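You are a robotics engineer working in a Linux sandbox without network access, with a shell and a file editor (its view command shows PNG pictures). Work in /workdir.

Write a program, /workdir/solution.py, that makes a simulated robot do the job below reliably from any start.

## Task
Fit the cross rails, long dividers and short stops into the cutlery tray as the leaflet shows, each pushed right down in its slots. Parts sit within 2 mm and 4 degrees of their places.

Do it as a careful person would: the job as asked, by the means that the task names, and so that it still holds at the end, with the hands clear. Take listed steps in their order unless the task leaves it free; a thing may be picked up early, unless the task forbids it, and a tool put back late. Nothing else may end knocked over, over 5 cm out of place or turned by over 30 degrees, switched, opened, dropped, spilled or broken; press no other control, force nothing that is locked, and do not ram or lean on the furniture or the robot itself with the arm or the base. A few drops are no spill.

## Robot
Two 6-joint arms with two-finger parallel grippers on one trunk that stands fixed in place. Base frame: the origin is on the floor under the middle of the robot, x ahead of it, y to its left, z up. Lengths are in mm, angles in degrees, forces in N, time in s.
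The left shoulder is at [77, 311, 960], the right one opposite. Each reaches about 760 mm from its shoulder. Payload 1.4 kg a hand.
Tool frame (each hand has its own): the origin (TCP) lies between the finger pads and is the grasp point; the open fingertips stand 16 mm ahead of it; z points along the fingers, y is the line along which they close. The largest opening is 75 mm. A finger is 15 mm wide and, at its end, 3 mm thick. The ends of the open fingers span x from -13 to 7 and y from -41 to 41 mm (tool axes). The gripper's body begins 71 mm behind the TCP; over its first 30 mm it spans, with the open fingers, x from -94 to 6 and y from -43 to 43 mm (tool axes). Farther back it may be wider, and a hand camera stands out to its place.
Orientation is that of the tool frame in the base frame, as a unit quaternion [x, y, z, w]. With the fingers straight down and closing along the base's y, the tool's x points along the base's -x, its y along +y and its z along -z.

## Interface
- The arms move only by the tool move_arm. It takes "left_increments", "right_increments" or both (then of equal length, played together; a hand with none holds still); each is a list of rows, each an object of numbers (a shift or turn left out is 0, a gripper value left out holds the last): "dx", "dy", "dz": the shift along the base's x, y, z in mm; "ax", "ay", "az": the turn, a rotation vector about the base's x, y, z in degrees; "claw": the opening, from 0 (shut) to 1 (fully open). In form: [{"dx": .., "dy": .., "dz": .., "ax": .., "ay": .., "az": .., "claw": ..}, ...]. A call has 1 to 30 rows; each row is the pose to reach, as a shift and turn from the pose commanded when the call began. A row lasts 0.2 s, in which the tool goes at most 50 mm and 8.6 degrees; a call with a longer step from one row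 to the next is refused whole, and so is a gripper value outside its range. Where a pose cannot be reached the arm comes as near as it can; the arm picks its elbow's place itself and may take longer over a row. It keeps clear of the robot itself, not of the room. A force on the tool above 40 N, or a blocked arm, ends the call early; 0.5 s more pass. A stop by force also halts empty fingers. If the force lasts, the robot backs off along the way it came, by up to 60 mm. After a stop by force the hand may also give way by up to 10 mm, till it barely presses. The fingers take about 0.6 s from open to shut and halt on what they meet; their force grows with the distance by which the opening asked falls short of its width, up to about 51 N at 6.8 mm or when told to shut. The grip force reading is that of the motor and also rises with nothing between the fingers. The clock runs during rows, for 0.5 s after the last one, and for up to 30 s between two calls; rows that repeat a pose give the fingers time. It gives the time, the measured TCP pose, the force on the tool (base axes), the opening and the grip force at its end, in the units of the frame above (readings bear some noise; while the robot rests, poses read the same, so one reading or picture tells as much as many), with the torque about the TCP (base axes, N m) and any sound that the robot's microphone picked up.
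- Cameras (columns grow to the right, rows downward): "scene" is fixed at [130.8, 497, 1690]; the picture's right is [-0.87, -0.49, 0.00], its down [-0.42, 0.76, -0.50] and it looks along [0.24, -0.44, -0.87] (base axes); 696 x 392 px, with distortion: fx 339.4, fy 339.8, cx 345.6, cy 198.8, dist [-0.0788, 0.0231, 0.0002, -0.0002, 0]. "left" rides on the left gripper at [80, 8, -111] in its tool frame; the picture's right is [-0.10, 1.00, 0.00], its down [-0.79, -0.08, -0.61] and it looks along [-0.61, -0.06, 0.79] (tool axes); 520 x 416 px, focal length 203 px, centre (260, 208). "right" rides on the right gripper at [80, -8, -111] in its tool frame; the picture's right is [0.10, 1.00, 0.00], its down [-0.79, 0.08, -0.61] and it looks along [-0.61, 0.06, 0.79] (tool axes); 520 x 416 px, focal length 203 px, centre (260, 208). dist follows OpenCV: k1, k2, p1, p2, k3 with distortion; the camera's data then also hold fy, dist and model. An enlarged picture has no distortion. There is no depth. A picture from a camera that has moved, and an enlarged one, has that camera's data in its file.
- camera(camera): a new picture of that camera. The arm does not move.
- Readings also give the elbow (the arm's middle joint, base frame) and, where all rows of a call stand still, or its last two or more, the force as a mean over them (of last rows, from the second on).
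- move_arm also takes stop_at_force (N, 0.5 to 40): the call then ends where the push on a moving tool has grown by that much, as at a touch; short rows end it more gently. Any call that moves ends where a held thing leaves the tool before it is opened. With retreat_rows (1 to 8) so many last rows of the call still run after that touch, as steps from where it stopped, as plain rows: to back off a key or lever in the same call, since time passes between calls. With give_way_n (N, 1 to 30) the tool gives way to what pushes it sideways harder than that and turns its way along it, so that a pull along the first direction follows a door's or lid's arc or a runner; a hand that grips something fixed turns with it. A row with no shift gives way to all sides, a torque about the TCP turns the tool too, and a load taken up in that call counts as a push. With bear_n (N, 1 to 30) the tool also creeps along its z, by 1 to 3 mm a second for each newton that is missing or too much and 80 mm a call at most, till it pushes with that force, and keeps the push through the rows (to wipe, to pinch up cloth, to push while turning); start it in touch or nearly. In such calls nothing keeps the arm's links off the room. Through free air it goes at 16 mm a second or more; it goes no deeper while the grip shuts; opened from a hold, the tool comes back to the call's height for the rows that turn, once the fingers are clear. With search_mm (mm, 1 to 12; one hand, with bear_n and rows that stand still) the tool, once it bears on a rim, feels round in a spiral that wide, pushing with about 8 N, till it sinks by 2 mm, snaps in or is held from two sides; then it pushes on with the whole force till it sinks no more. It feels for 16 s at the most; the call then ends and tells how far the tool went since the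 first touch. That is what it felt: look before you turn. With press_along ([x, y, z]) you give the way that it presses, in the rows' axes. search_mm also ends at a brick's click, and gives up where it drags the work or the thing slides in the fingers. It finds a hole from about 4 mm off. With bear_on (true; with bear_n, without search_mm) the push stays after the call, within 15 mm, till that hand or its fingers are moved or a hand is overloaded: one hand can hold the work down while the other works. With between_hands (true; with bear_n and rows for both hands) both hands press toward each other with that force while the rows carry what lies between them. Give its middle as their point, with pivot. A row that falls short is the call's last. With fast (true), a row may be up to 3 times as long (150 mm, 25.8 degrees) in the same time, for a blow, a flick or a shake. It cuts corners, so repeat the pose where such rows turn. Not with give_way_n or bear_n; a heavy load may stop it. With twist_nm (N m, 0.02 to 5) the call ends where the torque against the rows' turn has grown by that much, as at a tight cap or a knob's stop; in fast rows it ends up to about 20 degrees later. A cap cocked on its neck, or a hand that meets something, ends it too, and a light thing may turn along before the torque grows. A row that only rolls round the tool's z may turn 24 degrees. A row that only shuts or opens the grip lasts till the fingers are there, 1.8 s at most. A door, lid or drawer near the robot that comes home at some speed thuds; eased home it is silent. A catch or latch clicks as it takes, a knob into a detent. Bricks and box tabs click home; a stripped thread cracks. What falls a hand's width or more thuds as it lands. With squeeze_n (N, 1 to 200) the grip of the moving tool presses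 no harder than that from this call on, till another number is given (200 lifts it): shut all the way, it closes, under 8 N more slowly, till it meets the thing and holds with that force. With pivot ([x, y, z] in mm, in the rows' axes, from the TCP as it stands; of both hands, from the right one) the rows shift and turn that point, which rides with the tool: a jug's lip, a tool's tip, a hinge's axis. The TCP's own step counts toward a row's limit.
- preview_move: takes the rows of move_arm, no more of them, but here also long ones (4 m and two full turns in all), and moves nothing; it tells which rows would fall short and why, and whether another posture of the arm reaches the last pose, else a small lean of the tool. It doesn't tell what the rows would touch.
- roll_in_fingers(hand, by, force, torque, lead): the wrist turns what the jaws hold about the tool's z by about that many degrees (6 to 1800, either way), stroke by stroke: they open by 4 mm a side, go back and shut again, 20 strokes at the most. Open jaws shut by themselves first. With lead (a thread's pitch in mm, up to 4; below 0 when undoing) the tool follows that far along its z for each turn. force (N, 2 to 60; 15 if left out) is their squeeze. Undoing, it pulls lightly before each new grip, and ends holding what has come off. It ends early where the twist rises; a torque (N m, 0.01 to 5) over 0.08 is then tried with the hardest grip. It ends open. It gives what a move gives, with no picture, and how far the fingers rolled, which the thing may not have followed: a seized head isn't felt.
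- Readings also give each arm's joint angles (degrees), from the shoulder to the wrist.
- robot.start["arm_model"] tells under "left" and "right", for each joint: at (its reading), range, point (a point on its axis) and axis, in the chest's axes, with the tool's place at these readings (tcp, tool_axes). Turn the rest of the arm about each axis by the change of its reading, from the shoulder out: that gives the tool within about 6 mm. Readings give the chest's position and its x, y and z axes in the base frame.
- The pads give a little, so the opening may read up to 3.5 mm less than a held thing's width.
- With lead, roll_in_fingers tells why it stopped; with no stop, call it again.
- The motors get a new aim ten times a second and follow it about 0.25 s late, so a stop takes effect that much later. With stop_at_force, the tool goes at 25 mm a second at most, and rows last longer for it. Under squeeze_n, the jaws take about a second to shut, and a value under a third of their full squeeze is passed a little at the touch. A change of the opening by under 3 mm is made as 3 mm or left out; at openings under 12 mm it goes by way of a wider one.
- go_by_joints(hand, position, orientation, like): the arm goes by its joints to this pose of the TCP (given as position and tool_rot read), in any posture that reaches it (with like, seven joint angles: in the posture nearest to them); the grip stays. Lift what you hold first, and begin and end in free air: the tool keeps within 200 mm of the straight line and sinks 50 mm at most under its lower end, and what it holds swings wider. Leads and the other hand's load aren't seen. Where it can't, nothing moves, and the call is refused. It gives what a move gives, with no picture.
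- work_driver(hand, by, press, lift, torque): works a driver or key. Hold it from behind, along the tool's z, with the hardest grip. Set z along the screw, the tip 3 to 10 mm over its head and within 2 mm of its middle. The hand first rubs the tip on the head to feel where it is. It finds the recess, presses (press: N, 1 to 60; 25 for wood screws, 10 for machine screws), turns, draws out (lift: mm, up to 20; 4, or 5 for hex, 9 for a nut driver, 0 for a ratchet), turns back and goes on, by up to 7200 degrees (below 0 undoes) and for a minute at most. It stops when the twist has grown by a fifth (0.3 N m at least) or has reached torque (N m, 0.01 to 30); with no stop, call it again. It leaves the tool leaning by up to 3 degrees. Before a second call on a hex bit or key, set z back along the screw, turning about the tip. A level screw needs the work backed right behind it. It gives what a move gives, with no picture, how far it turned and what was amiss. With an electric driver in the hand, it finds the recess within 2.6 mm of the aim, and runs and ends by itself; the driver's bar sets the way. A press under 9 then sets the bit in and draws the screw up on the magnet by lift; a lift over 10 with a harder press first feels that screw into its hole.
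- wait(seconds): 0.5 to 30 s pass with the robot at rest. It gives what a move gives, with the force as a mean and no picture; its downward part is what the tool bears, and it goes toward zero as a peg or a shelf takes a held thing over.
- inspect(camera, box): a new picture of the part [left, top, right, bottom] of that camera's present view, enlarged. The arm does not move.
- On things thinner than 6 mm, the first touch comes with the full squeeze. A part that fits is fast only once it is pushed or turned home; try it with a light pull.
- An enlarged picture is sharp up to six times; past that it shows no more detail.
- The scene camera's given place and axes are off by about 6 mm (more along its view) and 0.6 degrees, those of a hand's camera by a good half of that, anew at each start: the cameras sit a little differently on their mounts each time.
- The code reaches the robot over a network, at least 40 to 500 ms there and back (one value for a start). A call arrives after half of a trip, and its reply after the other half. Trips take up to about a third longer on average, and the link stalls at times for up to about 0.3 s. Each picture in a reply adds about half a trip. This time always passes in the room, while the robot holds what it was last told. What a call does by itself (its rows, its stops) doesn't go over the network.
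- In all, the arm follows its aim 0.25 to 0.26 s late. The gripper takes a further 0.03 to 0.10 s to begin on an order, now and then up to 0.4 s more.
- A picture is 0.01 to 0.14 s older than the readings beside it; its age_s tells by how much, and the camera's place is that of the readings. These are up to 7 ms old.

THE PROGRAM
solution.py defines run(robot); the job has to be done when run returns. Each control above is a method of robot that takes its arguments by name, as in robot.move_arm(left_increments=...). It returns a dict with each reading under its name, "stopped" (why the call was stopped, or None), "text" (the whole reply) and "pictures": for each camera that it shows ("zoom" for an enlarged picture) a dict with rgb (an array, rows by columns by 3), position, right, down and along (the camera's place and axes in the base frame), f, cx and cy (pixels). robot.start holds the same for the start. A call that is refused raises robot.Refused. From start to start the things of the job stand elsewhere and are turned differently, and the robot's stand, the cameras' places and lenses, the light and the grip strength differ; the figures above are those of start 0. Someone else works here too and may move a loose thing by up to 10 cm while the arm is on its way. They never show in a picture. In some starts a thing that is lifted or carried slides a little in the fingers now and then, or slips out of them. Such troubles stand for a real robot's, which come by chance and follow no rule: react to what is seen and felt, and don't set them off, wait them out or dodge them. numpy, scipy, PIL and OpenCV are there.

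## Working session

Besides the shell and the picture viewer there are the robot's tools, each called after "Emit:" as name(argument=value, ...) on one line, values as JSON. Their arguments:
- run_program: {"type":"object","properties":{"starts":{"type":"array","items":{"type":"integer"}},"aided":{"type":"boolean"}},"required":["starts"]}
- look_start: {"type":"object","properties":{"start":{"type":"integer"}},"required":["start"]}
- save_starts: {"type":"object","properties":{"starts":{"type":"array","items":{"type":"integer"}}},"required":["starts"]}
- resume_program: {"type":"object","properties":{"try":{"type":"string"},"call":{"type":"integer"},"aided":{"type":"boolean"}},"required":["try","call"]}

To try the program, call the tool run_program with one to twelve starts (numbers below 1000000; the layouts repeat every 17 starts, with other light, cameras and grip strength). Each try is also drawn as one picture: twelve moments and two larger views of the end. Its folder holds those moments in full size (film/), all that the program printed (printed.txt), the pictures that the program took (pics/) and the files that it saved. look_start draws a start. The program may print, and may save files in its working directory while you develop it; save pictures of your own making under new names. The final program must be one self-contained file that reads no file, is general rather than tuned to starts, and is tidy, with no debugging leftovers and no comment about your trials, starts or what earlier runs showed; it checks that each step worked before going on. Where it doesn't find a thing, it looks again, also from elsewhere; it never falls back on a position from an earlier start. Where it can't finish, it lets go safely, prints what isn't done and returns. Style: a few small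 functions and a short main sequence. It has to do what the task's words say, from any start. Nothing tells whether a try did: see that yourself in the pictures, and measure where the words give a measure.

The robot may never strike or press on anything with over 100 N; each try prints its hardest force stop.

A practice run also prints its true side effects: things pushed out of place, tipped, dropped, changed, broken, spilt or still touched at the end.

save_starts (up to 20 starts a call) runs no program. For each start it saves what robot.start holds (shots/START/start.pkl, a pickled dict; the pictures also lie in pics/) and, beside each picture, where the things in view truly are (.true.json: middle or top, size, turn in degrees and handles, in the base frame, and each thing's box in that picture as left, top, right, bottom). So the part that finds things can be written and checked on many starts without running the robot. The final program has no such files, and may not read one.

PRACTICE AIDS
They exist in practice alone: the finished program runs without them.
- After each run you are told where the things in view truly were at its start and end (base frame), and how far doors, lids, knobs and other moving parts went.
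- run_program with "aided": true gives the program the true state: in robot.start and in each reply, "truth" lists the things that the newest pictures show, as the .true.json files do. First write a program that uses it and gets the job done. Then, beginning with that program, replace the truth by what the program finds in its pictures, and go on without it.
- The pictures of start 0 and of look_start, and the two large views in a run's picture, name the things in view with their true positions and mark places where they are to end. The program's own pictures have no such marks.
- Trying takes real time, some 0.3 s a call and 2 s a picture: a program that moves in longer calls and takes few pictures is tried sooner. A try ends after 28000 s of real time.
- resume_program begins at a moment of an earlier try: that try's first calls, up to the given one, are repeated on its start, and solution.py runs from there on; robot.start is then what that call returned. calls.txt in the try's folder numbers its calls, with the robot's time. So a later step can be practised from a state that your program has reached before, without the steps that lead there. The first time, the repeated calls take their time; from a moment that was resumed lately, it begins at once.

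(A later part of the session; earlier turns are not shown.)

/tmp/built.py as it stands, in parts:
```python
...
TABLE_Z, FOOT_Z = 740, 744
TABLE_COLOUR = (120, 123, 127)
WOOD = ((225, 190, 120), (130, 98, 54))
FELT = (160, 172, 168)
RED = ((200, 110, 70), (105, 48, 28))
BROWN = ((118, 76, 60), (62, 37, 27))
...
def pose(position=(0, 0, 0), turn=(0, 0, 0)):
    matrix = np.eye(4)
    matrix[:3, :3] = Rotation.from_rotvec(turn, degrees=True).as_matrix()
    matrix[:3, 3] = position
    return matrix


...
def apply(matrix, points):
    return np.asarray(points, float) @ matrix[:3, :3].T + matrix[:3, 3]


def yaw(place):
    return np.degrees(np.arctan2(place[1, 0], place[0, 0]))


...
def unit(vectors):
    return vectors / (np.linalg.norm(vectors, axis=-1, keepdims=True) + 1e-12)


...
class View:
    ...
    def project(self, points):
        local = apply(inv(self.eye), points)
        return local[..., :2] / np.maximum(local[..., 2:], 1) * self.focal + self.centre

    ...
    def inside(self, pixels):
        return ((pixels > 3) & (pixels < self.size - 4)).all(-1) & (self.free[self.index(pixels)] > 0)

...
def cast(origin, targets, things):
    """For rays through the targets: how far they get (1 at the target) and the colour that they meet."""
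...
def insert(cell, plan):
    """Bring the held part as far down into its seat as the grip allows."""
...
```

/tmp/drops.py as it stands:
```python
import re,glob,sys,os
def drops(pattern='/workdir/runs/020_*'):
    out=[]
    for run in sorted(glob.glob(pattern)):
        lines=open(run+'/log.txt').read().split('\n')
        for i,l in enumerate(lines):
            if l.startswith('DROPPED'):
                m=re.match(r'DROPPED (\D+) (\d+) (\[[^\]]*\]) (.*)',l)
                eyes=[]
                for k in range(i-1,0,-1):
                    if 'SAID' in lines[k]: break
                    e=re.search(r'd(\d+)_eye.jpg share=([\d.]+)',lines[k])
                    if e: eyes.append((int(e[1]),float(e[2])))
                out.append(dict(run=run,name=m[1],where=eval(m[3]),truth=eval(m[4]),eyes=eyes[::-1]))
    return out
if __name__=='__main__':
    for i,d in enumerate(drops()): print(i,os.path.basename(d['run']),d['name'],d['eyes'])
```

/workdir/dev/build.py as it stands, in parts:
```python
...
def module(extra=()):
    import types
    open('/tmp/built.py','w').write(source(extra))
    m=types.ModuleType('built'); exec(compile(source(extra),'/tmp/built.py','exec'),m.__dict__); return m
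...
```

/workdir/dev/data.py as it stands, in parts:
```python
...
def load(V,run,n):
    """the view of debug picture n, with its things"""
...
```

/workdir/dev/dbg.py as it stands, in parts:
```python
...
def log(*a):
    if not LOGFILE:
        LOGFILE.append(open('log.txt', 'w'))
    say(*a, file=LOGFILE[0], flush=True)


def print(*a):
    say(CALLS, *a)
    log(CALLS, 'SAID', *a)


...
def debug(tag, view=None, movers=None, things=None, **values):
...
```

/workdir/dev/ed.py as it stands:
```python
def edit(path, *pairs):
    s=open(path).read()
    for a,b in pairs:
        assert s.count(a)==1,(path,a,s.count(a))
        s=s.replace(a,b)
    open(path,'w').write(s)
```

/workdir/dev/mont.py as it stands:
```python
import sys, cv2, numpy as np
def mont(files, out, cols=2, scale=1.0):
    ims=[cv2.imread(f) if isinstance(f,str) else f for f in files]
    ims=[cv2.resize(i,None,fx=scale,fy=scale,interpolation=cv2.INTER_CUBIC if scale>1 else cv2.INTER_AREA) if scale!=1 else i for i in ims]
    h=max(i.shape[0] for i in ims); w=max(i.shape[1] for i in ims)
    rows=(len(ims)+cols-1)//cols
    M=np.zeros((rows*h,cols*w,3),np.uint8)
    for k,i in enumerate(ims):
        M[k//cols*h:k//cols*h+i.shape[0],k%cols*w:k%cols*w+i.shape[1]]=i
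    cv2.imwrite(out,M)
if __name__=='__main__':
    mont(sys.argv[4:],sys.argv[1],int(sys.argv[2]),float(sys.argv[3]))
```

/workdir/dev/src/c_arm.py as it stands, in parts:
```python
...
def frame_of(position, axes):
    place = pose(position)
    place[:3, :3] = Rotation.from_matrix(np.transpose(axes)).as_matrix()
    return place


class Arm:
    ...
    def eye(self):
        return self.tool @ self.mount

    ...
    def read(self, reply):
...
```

View /tmp/m.png

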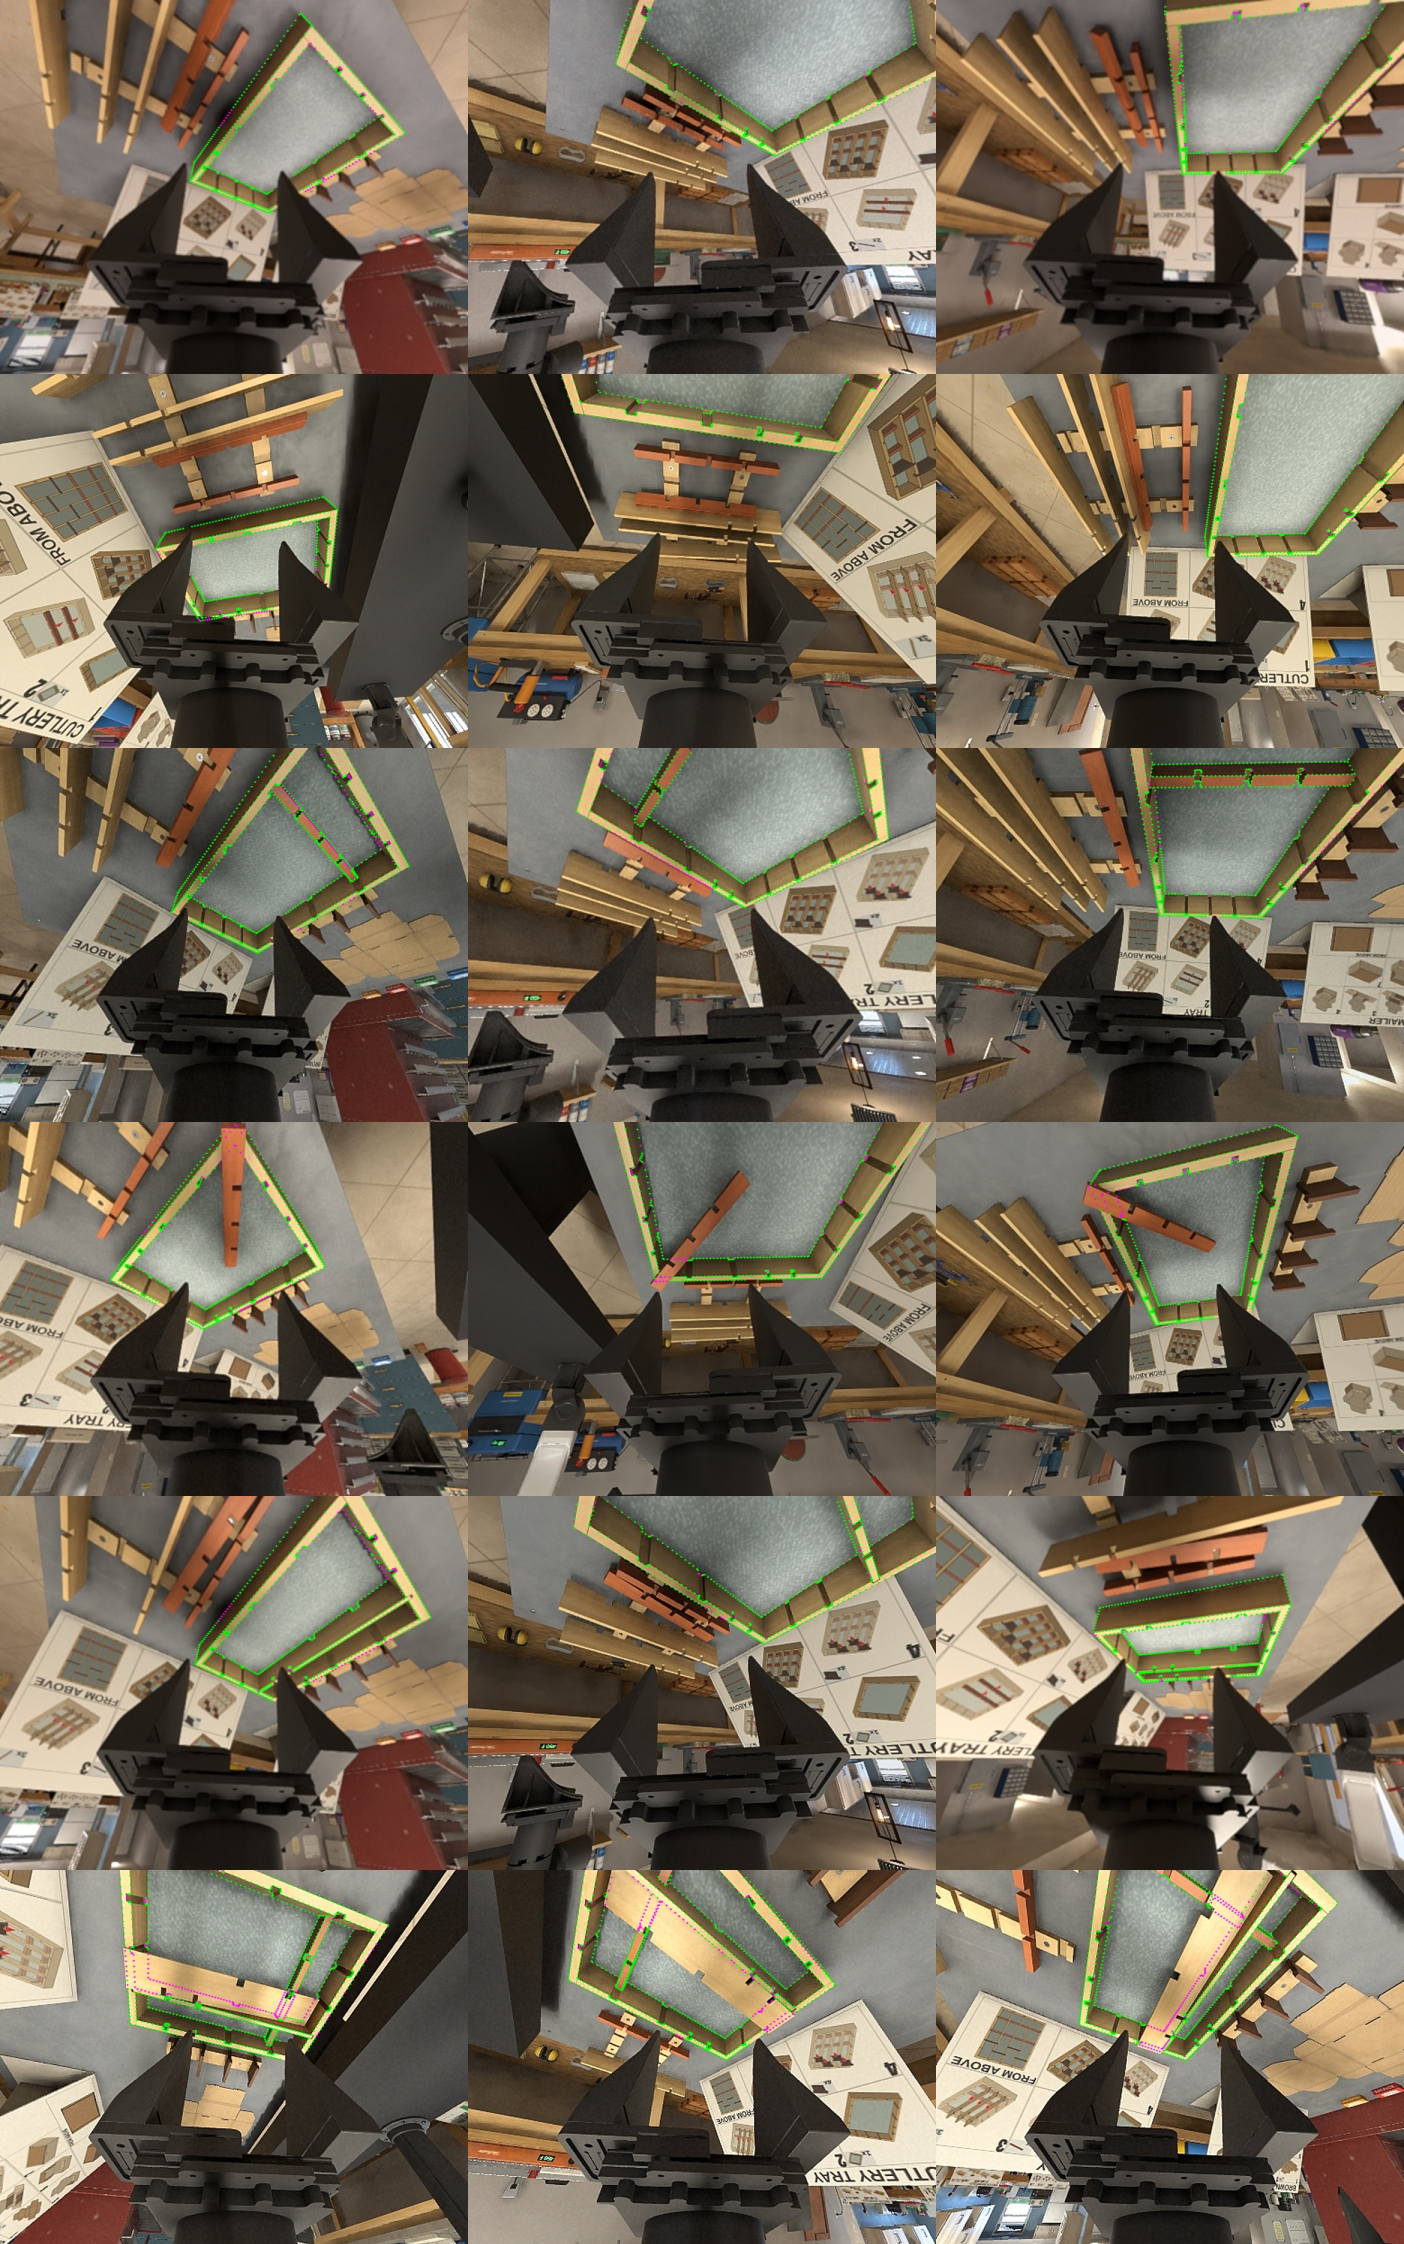

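```bash
cd /workdir/dev; cat > src/b_xstray.py <<'E'
def evidence(view, shape, things):
    """For each pixel, the distance to the known things and a vote: 1 for this shape's colour where nothing known has it, -1 for another."""
    pixels = np.stack(np.meshgrid(*map(np.arange, view.size)), -1)
    rays = unit(np.dstack([(pixels - view.centre) / view.focal, np.ones(pixels.shape[:2])]))
    rows = [cast(view.eye[:3, 3], apply(view.eye, band.reshape(-1, 3)), things) for band in np.array_split(rays, 16)]
    distance, expected = (np.concatenate(part).reshape(*pixels.shape[:2], -1) for part in zip(*rows))
    seen, palette = np.log(cv2.GaussianBlur(view.rgb, (0, 0), 0.7) + 15), np.array([*WOOD, *RED, *BROWN, FELT, TABLE_COLOUR])
    seen -= np.median((seen - np.log(expected + 15))[np.isfinite(distance[..., 0]) & view.inside(pixels)], 0)
    difference = seen[:, :, None] - np.log(palette + 15)
    light = difference.mean(-1, keepdims=True)
    likeness = np.exp(-(((difference - light) / 0.12) ** 2).sum(-1) - (light[..., 0] / 0.6) ** 2)
    vote = 2 * likeness[..., np.isin(palette[:, 0], np.array(shape.colours)[:, 0])].sum(-1) / (likeness.sum(-1) + 0.01) - 1
    known = cv2.dilate(np.isin(expected[..., 0], np.array(shape.colours)[:, 0]).astype(np.uint8), np.ones((3, 3)))
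    return distance[..., 0], np.where(known, np.minimum(vote, 0), vote) * view.inside(pixels)


def stray_places(views, shape, things, centre):
    """The poses, any way up, at which the shape's outline covers most votes; found by a random climb from many starts."""
    maps, random = [evidence(view, shape, things) for view in views], np.random.default_rng(0)
    body = (random.permuted(np.tile(np.linspace(-0.5, 0.5, 120), (3, 1)), axis=1).T) * shape.size

    def score(places, turns):
        points, total = body @ turns.transpose(0, 2, 1) + places[:, None], 0
        for view, (distance, votes) in zip(views, maps):
            index, sight = view.index(view.project(points)), places - view.eye[:3, 3]
            area = np.abs(unit(sight)[:, None] @ turns)[:, 0] @ (shape.size.prod() / shape.size)
            total = total + area * (votes[index] * (np.linalg.norm(points - view.eye[:3, 3], axis=-1) < distance[index])).mean(1)
        return total - 100 * (TABLE_Z - points[..., 2].min(1)).clip(0)

    places = np.r_[centre[:2], TABLE_Z + 40] + random.uniform(-1, 1, (20000, 3)) * (130, 130, 40)
    angles = random.uniform(-90, 90, (20000, 3)) * (1, min(1, 60 / shape.size[0]), 1)
    turns = Rotation.from_euler('xyz', angles, degrees=True).as_matrix()
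    best = np.argsort(-score(places, turns))[:40]
    for step in np.geomspace(12, 0.7, 25):
        steps = random.normal(0, step, (40, 40, 6)) * (random.random((40, 40, 6)) < 0.5)
        steps[:, 0] = 0
        places, turns, steps = places[best].repeat(40, 0), turns[best].repeat(40, 0), steps.reshape(-1, 6)
        places = places + (turns @ steps[:, :3, None])[..., 0]
        turns = turns @ Rotation.from_rotvec(steps[:, 3:] * 2 / shape.size[[2, 0, 0]]).as_matrix()
        scores = score(places, turns).reshape(40, 40)
        best = scores.argmax(1) + 40 * np.arange(40)
    best = best[np.argsort(-scores.max(1))]
    debug('strays', scores=np.sort(-scores.max(1))[:12])
    return [frame_of(places[i], turns[i].T) for i in best]
E
cat > /tmp/t9.py <<'E'
import sys,time; sys.path[:0]=['/tmp','/workdir/dev']
import numpy as np,cv2,build,data,os
from drops import drops
os.chdir('/tmp')
V=build.module(['dbg.py'])
V.debug=lambda tag,*a,**k: print('   ',tag,{x:np.round(y) for x,y in k.items()}) if tag=='strays' else None
D=drops()
S={s.name:s for s in (V.RAIL,V.DIVIDER,V.STOP)}
for i in map(int,sys.argv[1:]) if sys.argv[1:] else range(len(D)):
    d=D[i]; shape=S[d['name']]
    ns=[n for n,s in d['eyes'] if s>0.68]
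    if len(ns)<2: continue
    L=[data.load(V,d['run'],n) for n in ns]
    views,things=[l[0] for l in L],L[-1][1]
    t=time.time()
    P=V.stray_places(views,shape,things,np.array(d['where']))
    tr=min([t for t in d['truth'][1:]],key=lambda t:np.linalg.norm(t[0]-P[0][:3,3]))
    print(i,d['name'],np.round(P[0][:3,3]),'tilt',round(np.degrees(np.arccos(P[0][2,2]))),'true',tr[0],tr[2],'t %.1f'%(time.time()-t))
    ims=[]
    for v in views:
        dist,vote=V.evidence(v,shape,things)
        im=v.rgb[...,::-1].astype(np.uint8).copy()
        ev=np.dstack([(vote*127+128).astype(np.uint8)]*3)
        for p in v.project(V.apply(P[0]@V.pose((0,0,-shape.size[2]/2)),shape.points)):
            for m in (im,ev): cv2.circle(m,(int(p[0]),int(p[1])),0,(0,255,0),-1)
        ims.append(np.vstack([im[:260],ev[:260]]))
    cv2.imwrite('/tmp/s%02d.png'%i,np.hstack(ims))
E
python3 /tmp/t9.py
```

```text
    strays {'scores': array([-7195., -7075., -6975., -6920., -6860., -6783., -6448., -5514., -2106., -2048., -1760., -1727.])}
0 cross rail [ 363. -379.  755.] tilt 30 true [344.0, -360.0, 756.0] 0 t 8.2
    strays {'scores': array([-26751., -26439., -25784., -25764., -25155., -23787., -23184., -22876., -22683., -22663., -22466., -22374.])}
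1 long divider [579. -92. 814.] tilt 43 true [352.0, -142.0, 783.0] 90 t 7.8
    strays {'scores': array([-574., -548., -515., -514., -497., -488., -447., -442., -429., -423., -411., -399.])}
2 short stop [ 520. -155.  765.] tilt 13 true [432.0, -88.0, 761.0] 62 t 7.5
    strays {'scores': array([-508., -490., -470., -461., -459., -449., -443., -442., -441., -441., -438., -437.])}
3 short stop [ 520. -162.  766.] tilt 10 true [432.0, -88.0, 760.0] 62 t 7.0
    strays {'scores': array([-518., -517., -501., -480., -476., -474., -473., -469., -456., -451., -446., -439.])}
4 short stop [ 521. -166.  765.] tilt 12 true [449.0, -92.0, 789.0] 83 t 7.1
    strays {'scores': array([-1812., -1806., -1789., -1767., -1755., -1743., -1732., -1731., -1699., -1696., -1675., -1670.])}
5 cross rail [ 444. -190.  780.] tilt 11 true [426.0, -156.0, 757.0] 53 t 8.1
    strays {'scores': array([-27607., -26719., -26182., -26123., -25897., -25848., -25535., -25504., -25032., -24941., -24877., -24791.])}
6 long divider [657.  62. 799.] tilt 32 true [445.0, 86.0, 771.0] 0 t 7.6
    strays {'scores': array([-30., -11.,  -0.,  -0.,  -0.,  -0.,  -0.,  -0.,  -0.,  -0.,  -0.,  -0.])}
7 short stop [607. 108. 744.] tilt 87 true [524.0, 112.0, 783.0] 0 t 7.4
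    strays {'scores': array([-8., -0., -0., -0., -0., -0., -0., -0., -0., -0., -0., -0.])}
8 short stop [607. 122. 765.] tilt 8 true [525.0, 112.0, 783.0] 0 t 7.3
    strays {'scores': array([-0., -0., -0., -0., -0., -0., -0., -0., -0., -0., -0., -0.])}
9 short stop [353. 166. 747.] tilt 84 true [395.0, 116.0, 811.0] 56 t 6.9
    strays {'scores': array([-1728., -1520., -1505., -1496., -1492., -1310., -1272., -1271.,  -970.,  -893.,  -890.,  -882.])}
10 cross rail [ 310. -276.  777.] tilt 13 true [345.0, -320.0, 756.0] 0 t 8.0
    strays {'scores': array([-19169., -18957., -18855., -18849., -18769., -18685., -18532., -18523., -18506., -18431., -18380., -18315.])}
11 long divider [ 476. -506.  823.] tilt 67 true [341.0, -424.0, 756.0] 90 t 5.3
    strays {'scores': array([-619., -601., -540., -519., -449., -288., -151., -134., -118., -104.,  -96.,  -29.])}
12 short stop [421. -58. 744.] tilt 86 true [423.0, -87.0, 783.0] 0 t 6.9
    strays {'scores': array([-0., -0., -0., -0., -0., -0., -0., -0., -0., -0., -0., -0.])}
13 short stop [ 497. -102.  769.] tilt 9 true [423.0, -87.0, 783.0] 0 t 6.6
    strays {'scores': array([-535.,   -0.,   -0.,   -0.,   -0.,   -0.,   -0.,   -0.,   -0.,   -0.,   -0.,   -0.])}
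14 short stop [207. -99. 829.] tilt 68 true [263.0, 7.0, 770.0] 0 t 6.5
    strays {'scores': array([-3675., -3665., -3561., -3475., -3475., -3461., -3356., -3253., -3180., -3155., -3079., -2906.])}
15 cross rail [ 433. -118.  764.] tilt 8 true [436.0, -124.0, 757.0] 67 t 8.3
    strays {'scores': array([-28825., -28675., -28673., -28161., -27982., -27381., -27320., -26370., -26253., -26249., -26141., -26102.])}
16 long divider [635.  60. 810.] tilt 27 true [445.0, 86.0, 771.0] 0 t 7.7
    strays {'scores': array([-185., -169., -143.,  -98.,  -80.,  -62.,  -54.,  -52.,  -14.,   -0.,   -0.,   -0.])}
17 short stop [527. 115. 767.] tilt 97 true [522.0, 112.0, 783.0] 0 t 7.2
    strays {'scores': array([-172., -164., -156., -155., -129., -125., -105.,  -91.,  -85.,  -60.,  -42.,  -14.])}
18 short stop [526. 113. 767.] tilt 41 true [527.0, 112.0, 783.0] 0 t 7.1
    strays {'scores': array([-46., -44.,  -0.,  -0.,  -0.,  -0.,  -0.,  -0.,  -0.,  -0.,  -0.,  -0.])}
19 short stop [514. -43. 762.] tilt 113 true [481.0, -44.0, 806.0] 44 t 6.8
    strays {'scores': array([-3401., -3010., -2997., -2628., -2600., -2590., -2566., -2388., -2379., -2356., -2296., -2267.])}
20 cross rail [362. -12. 784.] tilt 86 true [365.0, -5.0, 780.0] 93 t 7.9
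    strays {'scores': array([-340., -338., -327., -307., -295., -273., -269., -265., -225., -198., -185., -109.])}
22 short stop [535. 178. 773.] tilt 22 true [562.0, 221.0, 753.0] 116 t 5.2
    strays {'scores': array([-519., -514., -511., -500., -495., -479., -464., -464., -456., -447., -446., -422.])}
24 short stop [400. 240. 772.] tilt 72 true [416.0, 239.0, 768.0] 10 t 4.7
    strays {'scores': array([-6765., -6585., -6533., -6423., -6404., -6393., -6385., -6371., -6294., -6158., -6151., -6134.])}
25 cross rail [ 416. -144.  755.] tilt 98 true [436.0, -149.0, 758.0] 90 t 8.7
    strays {'scores': array([-27902., -27756., -27397., -27299., -27099., -26896., -26737., -26622., -25939., -25714., -25611., -25112.])}
26 long divider [622. -98. 794.] tilt 32 true [438.0, -186.0, 778.0] 0 t 7.1
    strays {'scores': array([-480., -410., -345., -335., -170., -162.,  -25.,  -13.,   -2.,   -0.,   -0.,   -0.])}
27 short stop [526. 143. 744.] tilt 87 true [524.0, 113.0, 783.0] 0 t 7.1
    strays {'scores': array([-481., -412., -398., -387., -379., -377., -375., -349., -335., -182., -121.,  -81.])}
28 short stop [503. 141. 745.] tilt 94 true [524.0, 113.0, 783.0] 0 t 6.7
    strays {'scores': array([-716., -669., -648., -642., -641., -641., -635., -631., -623., -584., -555., -541.])}
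29 short stop [507. -80. 745.] tilt 91 true [482.0, -44.0, 806.0] 44 t 6.6
```

```bash
cd /tmp; python3 /workdir/dev/mont.py /tmp/m.png 1 0.9 s01.png s05.png s07.png s29.png
```

```text
(no output)
```

View /tmp/m.png

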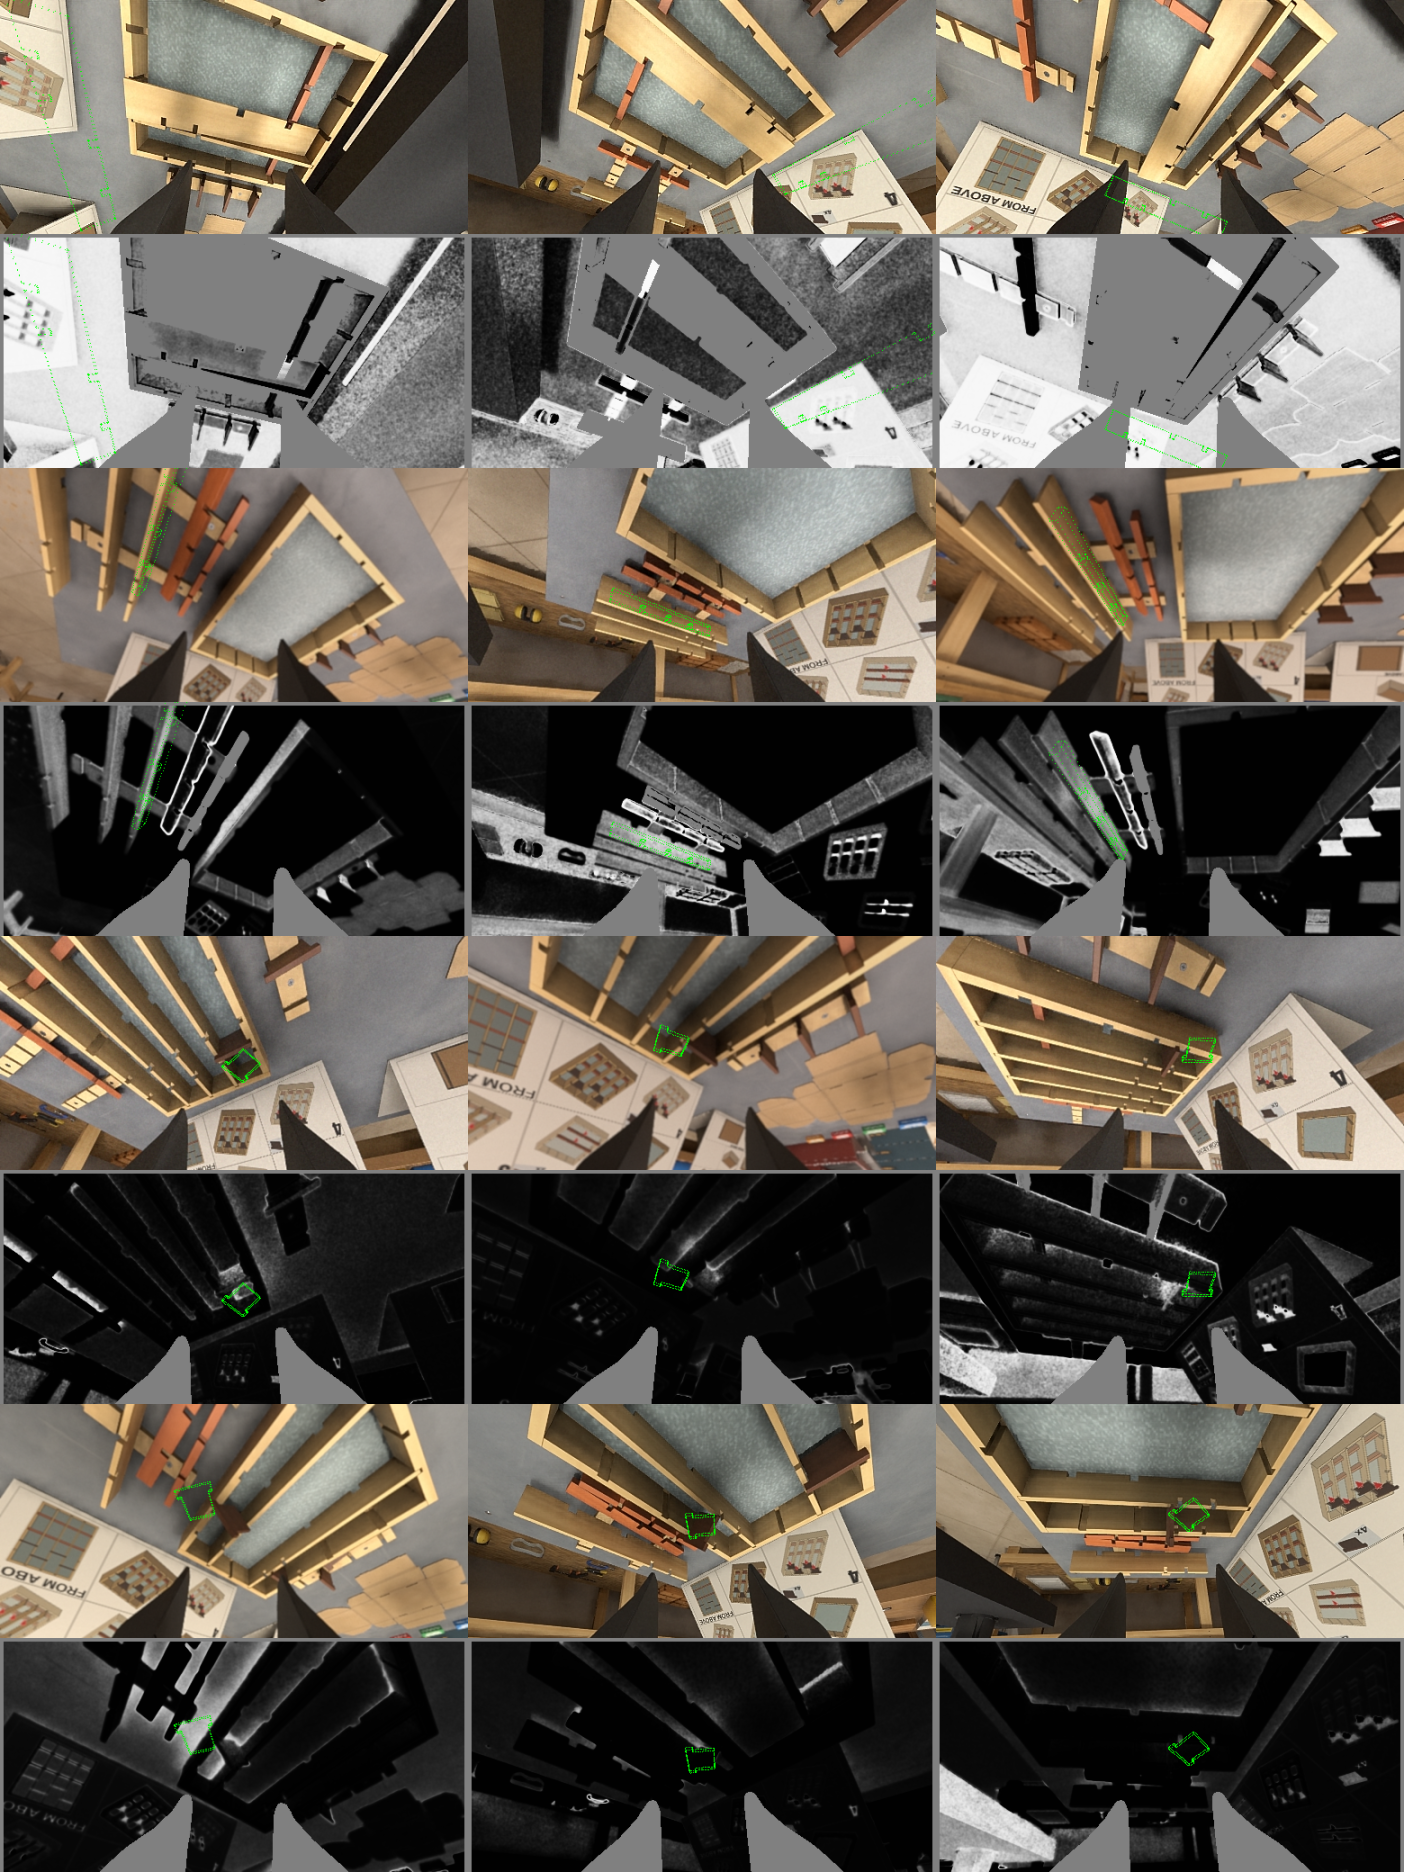

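```bash
cd /tmp; cat > /tmp/t10.py <<'E'
import sys,time,glob,re; sys.path[:0]=['/tmp','/workdir/dev']
import numpy as np,cv2,build,data,os,pickle
V=build.module(['dbg.py'])
rng=np.random.default_rng(0)
out=[]
pal=np.array([*V.WOOD,*V.RED,*V.BROWN,V.FELT,V.TABLE_COLOUR])
for run in sorted(glob.glob('/workdir/runs/019_*')+glob.glob('/workdir/runs/020_*')):
    ns=[int(m[1]) for m in re.finditer(r'd(\d+)_eye.jpg share=0.9',open(run+'/log.txt').read())]
    for n in rng.choice(ns[10:],6,replace=False):
        v,things,_=data.load(V,run,n)
        px=np.stack(np.meshgrid(np.arange(0,v.size[0],3),np.arange(0,v.size[1],3)),-1)
        rays=300*V.unit(np.dstack([(px-v.centre)/v.focal,np.ones(px.shape[:2])]))
        d,c=V.cast(v.eye[:3,3],V.apply(v.eye,rays.reshape(-1,3)),things)
        cls=np.argmin(np.abs(c[:,None]-pal).sum(-1),1).reshape(px.shape[:2]).astype(np.uint8)
        k=np.ones((3,3),np.uint8)
        pure=(cv2.erode(cls,k)==cv2.dilate(cls,k))&v.inside(px)
        seen=np.log(cv2.GaussianBlur(v.rgb,(0,0),0.7)[::3,::3]+15)
        ok=v.inside(px)&(cls<7)
        wb=np.median((seen-np.log(pal[cls]+15))[ok],0)
        out.append((run,wb,[seen[pure&(cls==i)] for i in range(8)]))
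pickle.dump(out,open('/tmp/cols.pkl','wb'))
np.set_printoptions(precision=2,suppress=True,linewidth=200)
def ch(x): return np.stack([x[...,0]-x[...,1],x[...,1]-x[...,2],x.mean(-1)],-1)
print(ch(np.log(pal+15)))
for run,wb,c in out[::2]:
    print(run[-7:],ch(wb),*[ch(np.median(x,0)-wb) if len(x)>8 else '[      -      ]' for x in c[:7]])
E
python3 /tmp/t10.py
```

```text
Traceback (most recent call last):
  File "/tmp/t10.py", line 9, in <module>
    for n in rng.choice(ns[10:],6,replace=False):
             ~~~~~~~~~~^^^^^^^^^^^^^^^^^^^^^^^^^
  File "numpy/random/_generator.pyx", line 920, in numpy.random._generator.Generator.choice
ValueError: Cannot take a larger sample than population when replace is False
```

```bash
cd /tmp; sed -i 's/share=0.9/share=0.[89]/' t10.py; python3 /tmp/t10.py
```

```text
[[ 0.16  0.42  5.24]
 [ 0.25  0.49  4.65]
 [ 0.54  0.39  4.88]
 [ 0.64  0.38  4.23]
 [ 0.38  0.19  4.57]
 [ 0.39  0.21  4.01]
 [-0.07  0.02  5.2 ]
 [-0.02 -0.03  4.93]]
start14 [-0.02 -0.05 -0.19] [0.23 0.48 5.22] [0.24 0.45 4.57] [0.56 0.5  4.88] [0.31 0.24 4.29] [0.32 0.28 4.74] [0.37 0.37 4.18] [0.01 0.12 5.29]
start14 [-0.01 -0.05 -0.3 ] [0.21 0.46 5.33] [0.25 0.47 4.57] [0.47 0.37 4.97] [      -      ] [      -      ] [      -      ] [      -      ]
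start14 [ 0.01 -0.05 -0.27] [0.2  0.5  5.48] [0.27 0.5  4.53] [0.5  0.45 5.05] [0.42 0.35 4.13] [      -      ] [      -      ] [0.01 0.15 5.54]
start17 [-0.06 -0.07 -0.21] [0.16 0.44 5.57] [0.24 0.46 4.61] [0.56 0.51 4.87] [0.47 0.45 4.09] [      -      ] [0.36 0.39 3.96] [0.01 0.16 5.21]
start17 [-0.07 -0.04 -0.26] [0.21 0.45 5.56] [0.25 0.4  4.62] [0.54 0.43 4.89] [0.48 0.4  4.17] [      -      ] [0.37 0.31 4.03] [0.03 0.13 4.92]
start17 [-0.08 -0.05  0.01] [0.1  0.43 5.44] [0.28 0.44 4.63] [0.53 0.41 5.  ] [0.44 0.32 4.34] [0.38 0.3  4.89] [0.38 0.31 4.09] [0.02 0.12 4.88]
_start3 [-0.   -0.02 -0.21] [0.18 0.42 5.36] [0.25 0.43 4.43] [0.44 0.34 4.99] [      -      ] [      -      ] [      -      ] [-0.01  0.09  5.32]
_start3 [ 0.02  0.02 -0.24] [0.17 0.39 5.34] [0.18 0.37 4.57] [0.36 0.23 4.96] [      -      ] [      -      ] [0.33 0.29 4.14] [-0.04  0.06  5.21]
_start3 [-0.01  0.   -0.11] [      -      ] [0.26 0.41 4.44] [      -      ] [      -      ] [      -      ] [      -      ] [0.   0.07 5.25]
_start4 [-0.03  0.04  0.13] [0.1  0.29 5.31] [0.28 0.37 4.59] [      -      ] [0.59 0.47 4.02] [      -      ] [0.38 0.34 3.95] [0.02 0.06 5.25]
_start4 [-0.03  0.07  0.05] [      -      ] [0.28 0.37 4.48] [      -      ] [      -      ] [      -      ] [0.38 0.29 4.  ] [0.02 0.03 5.26]
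_start4 [ 0.01  0.01 -0.19] [0.23 0.45 4.93] [0.28 0.49 4.52] [0.43 0.32 3.97] [0.58 0.56 4.09] [      -      ] [      -      ] [-0.01  0.1   5.53]
_start6 [-0.01 -0.02 -0.11] [0.19 0.42 5.31] [0.22 0.45 4.65] [0.51 0.46 4.92] [0.56 0.53 4.33] [      -      ] [      -      ] [-0.03  0.09  5.16]
_start6 [-0.03 -0.1  -0.37] [0.2  0.43 5.7 ] [0.25 0.47 4.61] [0.47 0.4  5.14] [0.44 0.43 4.2 ] [      -      ] [0.35 0.37 4.24] [-0.01  0.16  4.94]
_start6 [-0.   -0.02 -0.39] [0.19 0.4  5.68] [0.23 0.4  4.57] [0.36 0.23 5.4 ] [0.32 0.24 4.18] [      -      ] [0.31 0.27 4.19] [-0.03  0.07  5.15]
_start9 [-0.02 -0.09 -0.37] [0.24 0.5  5.43] [0.25 0.46 4.58] [0.6  0.53 4.83] [      -      ] [0.4  0.36 4.85] [0.35 0.36 4.12] [      -      ]
_start9 [-0.02 -0.12 -0.28] [0.23 0.52 5.46] [0.25 0.49 4.63] [0.56 0.52 4.88] [      -      ] [0.36 0.37 4.93] [0.29 0.34 4.44] [      -      ]
_start9 [ 0.   -0.08 -0.23] [0.22 0.5  5.53] [0.26 0.5  4.55] [      -      ] [0.36 0.37 3.99] [      -      ] [      -      ] [0.   0.17 4.81]
_start1 [ 0.02  0.03 -0.05] [0.07 0.27 5.48] [0.23 0.36 4.52] [0.36 0.26 5.28] [      -      ] [      -      ] [0.32 0.3  4.24] [-0.04  0.06  5.16]
_start1 [-0.02 -0.04 -0.14] [0.15 0.34 5.49] [0.21 0.4  4.66] [0.45 0.41 5.09] [      -      ] [0.31 0.26 4.94] [0.35 0.36 4.22] [-0.03  0.09  5.12]
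_start1 [ 0.01 -0.03  0.  ] [0.16 0.38 5.27] [0.21 0.41 4.32] [0.38 0.27 4.83] [      -      ] [      -      ] [0.35 0.31 4.18] [-0.04  0.09  5.24]
start10 [-0.   -0.1   0.05] [0.09 0.42 5.38] [0.24 0.48 4.64] [0.52 0.51 4.85] [      -      ] [      -      ] [0.38 0.37 4.13] [-0.02  0.12  5.06]
start10 [ 0.05 -0.05 -0.07] [0.17 0.38 5.24] [0.2  0.41 4.4 ] [0.39 0.28 4.87] [      -      ] [      -      ] [0.34 0.31 4.2 ] [-0.04  0.09  5.27]
start10 [-0.   -0.11 -0.19] [0.16 0.41 5.57] [0.23 0.46 4.62] [0.39 0.33 5.22] [      -      ] [      -      ] [      -      ] [0.02 0.22 4.78]
start12 [-0.01  0.01 -0.21] [0.19 0.36 5.41] [0.2  0.38 4.66] [0.45 0.37 5.07] [      -      ] [      -      ] [0.35 0.34 4.16] [-0.03  0.09  5.11]
start12 [ 0.02  0.01 -0.08] [0.17 0.35 5.29] [0.18 0.4  4.65] [0.4  0.29 4.99] [      -      ] [      -      ] [0.32 0.29 4.13] [-0.05  0.07  5.2 ]
start12 [ 0.    0.   -0.23] [0.19 0.41 5.44] [0.2  0.38 4.56] [0.38 0.27 5.23] [      -      ] [      -      ] [0.31 0.36 4.29] [-0.04  0.08  5.2 ]
_start2 [-0.04 -0.03 -0.31] [0.21 0.43 5.3 ] [0.22 0.38 4.69] [0.54 0.41 4.84] [0.35 0.26 4.08] [0.35 0.26 4.72] [0.33 0.29 4.11] [-0.01  0.09  5.16]
_start2 [-0.04 -0.08 -0.38] [0.19 0.4  5.55] [0.23 0.44 4.66] [0.46 0.36 5.03] [      -      ] [      -      ] [0.35 0.36 4.2 ] [0.08 0.14 4.94]
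_start2 [-0.05 -0.08 -0.29] [0.2  0.4  5.51] [0.23 0.45 4.69] [0.47 0.38 5.01] [      -      ] [      -      ] [0.34 0.36 4.2 ] [0.08 0.14 4.91]
_start5 [ 0.01 -0.09 -0.21] [0.15 0.4  4.84] [0.22 0.5  4.61] [      -      ] [      -      ] [      -      ] [      -      ] [-0.01  0.15  5.57]
_start5 [-0.01 -0.06 -0.15] [0.19 0.45 5.35] [0.24 0.44 4.63] [0.52 0.48 4.91] [0.46 0.43 4.21] [0.33 0.31 4.78] [0.37 0.36 4.04] [-0.01  0.12  5.23]
_start5 [-0.01 -0.07 -0.09] [0.18 0.46 5.37] [0.23 0.45 4.63] [0.53 0.51 4.8 ] [0.48 0.46 4.34] [      -      ] [0.35 0.37 4.02] [0.   0.13 5.17]
_start8 [-0.01 -0.04 -0.17] [0.17 0.38 5.42] [0.2  0.4  4.71] [      -      ] [      -      ] [      -      ] [      -      ] [-0.04  0.08  5.14]
_start8 [-0.02 -0.07 -0.13] [0.21 0.45 5.29] [0.23 0.44 4.61] [      -      ] [      -      ] [0.33 0.29 4.72] [0.36 0.39 4.14] [-0.03  0.12  5.08]
_start8 [-0.02 -0.06  0.09] [0.18 0.44 5.27] [0.26 0.45 4.41] [      -      ] [      -      ] [      -      ] [      -      ] [0.   0.12 5.34]
```

```bash
cd /workdir/dev; cat > src/b_xstray.py <<'E'
def likeness(colours, shape):
    """From -1 to 1: whether these log colours have the shape's hue, which is yellowish for wood and reddish for the rest."""
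    red, yellow = np.moveaxis(-np.diff(colours), -1, 0)
    margin = np.minimum(yellow - 0.24, 0.75 * yellow - red) if shape.colours is WOOD else np.minimum(red - 0.25, red - 0.75 * yellow)
    return np.tanh(margin / 0.04)


def evidence(view, shape, things):
    """For each pixel, the distance to the known things and a vote for this shape, which is none where they explain the colour."""
    pixels = np.stack(np.meshgrid(*map(np.arange, view.size)), -1)
    targets = apply(view.eye, 300 * unit(np.dstack([(pixels - view.centre) / view.focal, np.ones(pixels.shape[:2])])))
    bands = [cast(view.eye[:3, 3], band.reshape(-1, 3), things) for band in np.array_split(targets, 16)]
    reach, colour = (np.concatenate(part) for part in zip(*bands))
    reach, expected = reach.reshape(view.free.shape), np.log(colour + 15).reshape(view.rgb.shape)
    seen = np.log(cv2.GaussianBlur(view.rgb, (0, 0), 0.7) + 15)
    votes = likeness(seen - np.median((seen - expected)[np.isfinite(reach) & view.inside(pixels)], 0), shape)
    explained = cv2.dilate(likeness(expected, shape), np.ones((3, 3))) > 0
    return 300 * reach, np.where(explained, np.minimum(votes, 0), votes) * view.inside(pixels)


def stray_places(views, shape, things, last):
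    """The poses near the last one, any way up, at which the shape covers most votes; found by a random climb from many starts."""
    maps, random = [evidence(view, shape, things) for view in views], np.random.default_rng(0)
    body = random.permuted(np.tile(np.linspace(-0.5, 0.5, 100), (3, 1)), axis=1).T * shape.size
    rim = body[:60] / np.abs(body[:60] / (shape.size / 2 + 8))[:, ::2].max(1, keepdims=True)

    def score(places, turns):
        points, total = np.vstack([body, rim]) @ turns.transpose(0, 2, 1) + places[:, None], 0
        for view, (distance, votes) in zip(views, maps):
            index, sight = view.index(view.project(points)), places - view.eye[:3, 3]
            area = np.abs(unit(sight)[:, None] @ turns)[:, 0] @ (shape.size.prod() / shape.size)
            votes = votes[index] * (np.linalg.norm(points - view.eye[:3, 3], axis=-1) < distance[index])
            total = total + area * (votes[:, :100].mean(1) - 0.7 * votes[:, 100:].clip(0).mean(1))
        return total - 100 * (TABLE_Z - points[:, :100, 2].min(1)).clip(0)

    places = np.r_[last[:2, 3], TABLE_Z + 40] + random.normal(0, (35, 35, 20), (20000, 3))
    angles = random.normal((0, 0, yaw(last)), (90, 1500 / shape.size[0], 3500 / shape.size[0]), (20000, 3))
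    turns = Rotation.from_euler('xyz', angles, degrees=True).as_matrix()
    best = np.argsort(-score(places, turns))[:30]
    for step in np.geomspace(12, 0.7, 30):
        steps = random.normal(0, step, (30, 50, 6)) * (random.random((30, 50, 6)) < 0.5)
        steps[:, 0] = 0
        places, turns, steps = places[best].repeat(50, 0), turns[best].repeat(50, 0), steps.reshape(-1, 6)
        places = places + (turns @ steps[:, :3, None])[..., 0]
        turns = turns @ Rotation.from_rotvec(steps[:, 3:] * 2 / shape.size[[2, 0, 0]]).as_matrix()
        scores = score(places, turns).reshape(30, 50)
        best = scores.argmax(1) + 50 * np.arange(30)
    best = best[np.argsort(-scores.max(1))]
    debug('strays', scores=-np.sort(-scores.max(1))[:30:3])
    return [frame_of(places[i], turns[i].T) for i in best]
E
cd /tmp; python3 - <<'E'
import sys; sys.path.insert(0,'/workdir/dev')
from ed import edit
edit('/tmp/drops.py',("out.append(dict(","inj=[x for x in lines[:i] if x.startswith('INJECTED')][-1]\n                out.append(dict(inj=[float(x) for x in inj.split('[')[1].strip(']').split()],"))
edit('/tmp/t9.py',("P=V.stray_places(views,shape,things,np.array(d['where']))","P=V.stray_places(views,shape,things,things[0].pose@V.pose(d['inj'][:3],d['inj'][3:]))"))
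E
python3 /tmp/t9.py
```

```text
    strays {'scores': array([9130., 9034., 9023., 9006., 8952., 8924., 8912., 8846., 8802., 8775.])}
0 cross rail [ 363. -380.  757.] tilt 35 true [344.0, -360.0, 756.0] 0 t 8.8
    strays {'scores': array([21201., 20933., 20879., 20834., 20734., 20556., 20457., 20337., 20015., 19569.])}
1 long divider [ 356. -164.  769.] tilt 116 true [352.0, -142.0, 783.0] 90 t 7.8
    strays {'scores': array([1696., 1603., 1538., 1507., 1495., 1412., 1364., 1323., 1276., 1164.])}
2 short stop [ 457. -103.  752.] tilt 95 true [432.0, -88.0, 761.0] 62 t 8.1
    strays {'scores': array([3238., 3230., 3218., 3191., 3183., 3163., 3133., 3099., 3031., 2504.])}
3 short stop [ 442. -113.  786.] tilt 101 true [425.0, -89.0, 798.0] 4 t 7.8
    strays {'scores': array([4739., 4688., 4630., 4380., 4268., 4228., 4201., 4178., 4105., 4022.])}
4 short stop [ 465. -112.  788.] tilt 107 true [449.0, -92.0, 789.0] 83 t 7.5
    strays {'scores': array([11113., 11100., 11053., 11034., 10976., 10785., 10652., 10605., 10549., 10458.])}
5 cross rail [ 453. -153.  754.] tilt 101 true [426.0, -156.0, 757.0] 53 t 8.7
    strays {'scores': array([21011., 20705., 19588., 19531., 19379., 19360., 19345., 19307., 19270., 19098.])}
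6 long divider [460.  39. 772.] tilt 177 true [444.0, 35.0, 771.0] 0 t 8.0
    strays {'scores': array([1797., 1755., 1744., 1734., 1698., 1684., 1662., 1567., 1492., 1331.])}
7 short stop [539. 121. 789.] tilt 6 true [524.0, 112.0, 783.0] 0 t 7.7
    strays {'scores': array([2630., 2560., 2417., 2321., 2254., 2105., 2083., 2036., 1976., 1856.])}
8 short stop [535. 119. 793.] tilt 179 true [525.0, 112.0, 783.0] 0 t 7.8
    strays {'scores': array([3523., 3471., 3384., 3339., 3137., 3085., 2842., 2343., 1614., 1416.])}
9 short stop [410. 121. 808.] tilt 46 true [395.0, 116.0, 811.0] 56 t 7.7
    strays {'scores': array([11051., 10982., 10889., 10846., 10825., 10804., 10776., 10767., 10745., 10603.])}
10 cross rail [ 337. -393.  768.] tilt 39 true [336.0, -393.0, 765.0] 155 t 8.6
    strays {'scores': array([24444., 24381., 24284., 24266., 24185., 24161., 24049., 23992., 23967., 23815.])}
11 long divider [ 338. -422.  753.] tilt 87 true [341.0, -424.0, 756.0] 90 t 5.5
    strays {'scores': array([1671., 1642., 1636., 1635., 1620., 1603., 1524., 1491., 1430., 1321.])}
12 short stop [429. -89. 790.] tilt 9 true [423.0, -87.0, 783.0] 0 t 7.3
    strays {'scores': array([1021.,  997.,  839.,  780.,  722.,  282.,   28.,   -1.,   -8.,  -20.])}
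13 short stop [428. -91. 792.] tilt 9 true [423.0, -87.0, 783.0] 0 t 7.1
    strays {'scores': array([3557., 3454., 3396., 3360., 3347., 3328., 3293., 3285., 3231., 2331.])}
14 short stop [ 443. -134.  767.] tilt 98 true [439.0, -132.0, 770.0] 82 t 7.0
    strays {'scores': array([12041., 11966., 11823., 11751., 11610., 11521., 11167.,  -370.,  -393.,  -403.])}
15 cross rail [ 443. -127.  758.] tilt 77 true [436.0, -124.0, 757.0] 67 t 8.7
    strays {'scores': array([19630., 19058., 17856., 17773., 17679., 17591., 17428., 17053., 16823., 16394.])}
16 long divider [445.  32. 791.] tilt 168 true [438.0, 36.0, 797.0] 10 t 8.7
    strays {'scores': array([1600., 1546., 1532., 1527., 1515., 1464., 1445., 1410., 1249., 1217.])}
17 short stop [534. 109. 784.] tilt 170 true [522.0, 112.0, 783.0] 0 t 8.0
    strays {'scores': array([2291., 2163., 2064., 1954., 1935., 1907., 1886., 1840., 1788., 1727.])}
18 short stop [529. 107. 792.] tilt 178 true [527.0, 112.0, 783.0] 0 t 7.8
    strays {'scores': array([2397., 2173., 2112., 2085., 2076., 2013., 1924., 1804., 1510.,  986.])}
19 short stop [492. -55. 801.] tilt 60 true [481.0, -44.0, 806.0] 44 t 7.5
    strays {'scores': array([12577., 12541., 12466., 12432., 12295., 12200., 11662., 10189., 10113.,  9855.])}
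20 cross rail [364. -12. 781.] tilt 95 true [365.0, -5.0, 780.0] 93 t 8.6
    strays {'scores': array([1321., 1304., 1282., 1259., 1086.,  981.,  825.,  702.,  658.,  647.])}
22 short stop [553. 218. 757.] tilt 113 true [562.0, 221.0, 753.0] 116 t 5.3
    strays {'scores': array([2885., 2789., 2721., 2577., 2539., 2502., 2442., 2360., 2175., 1878.])}
24 short stop [403.  41. 760.] tilt 56 true [473.0, 207.0, 770.0] 0 t 5.1
    strays {'scores': array([13203., 13173., 13167., 13155., 13122., 13112., 13085., 13054., 13015., 12991.])}
25 cross rail [ 414. -144.  759.] tilt 93 true [436.0, -149.0, 758.0] 90 t 8.7
    strays {'scores': array([16882., 16768., 16748., 16711., 16653., 16625., 16503., 16388., 12461., 12189.])}
26 long divider [ 416. -178.  781.] tilt 178 true [438.0, -186.0, 778.0] 0 t 7.7
    strays {'scores': array([2237., 2169., 2132., 2069., 2058., 1908., 1695., 1627., 1585., 1496.])}
27 short stop [509. 119. 787.] tilt 168 true [524.0, 113.0, 783.0] 0 t 7.5
    strays {'scores': array([3288., 3261., 2411., 2365., 2336., 2222., 2157., 2131., 1882., 1811.])}
28 short stop [427. 178. 751.] tilt 86 true [443.0, 175.0, 753.0] 86 t 7.5
    strays {'scores': array([4018., 3885., 3718., 3211., 3141., 3089., 3012., 2981., 2892., 2801.])}
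29 short stop [ 446. -135.  756.] tilt 99 true [482.0, -44.0, 806.0] 44 t 7.1
```

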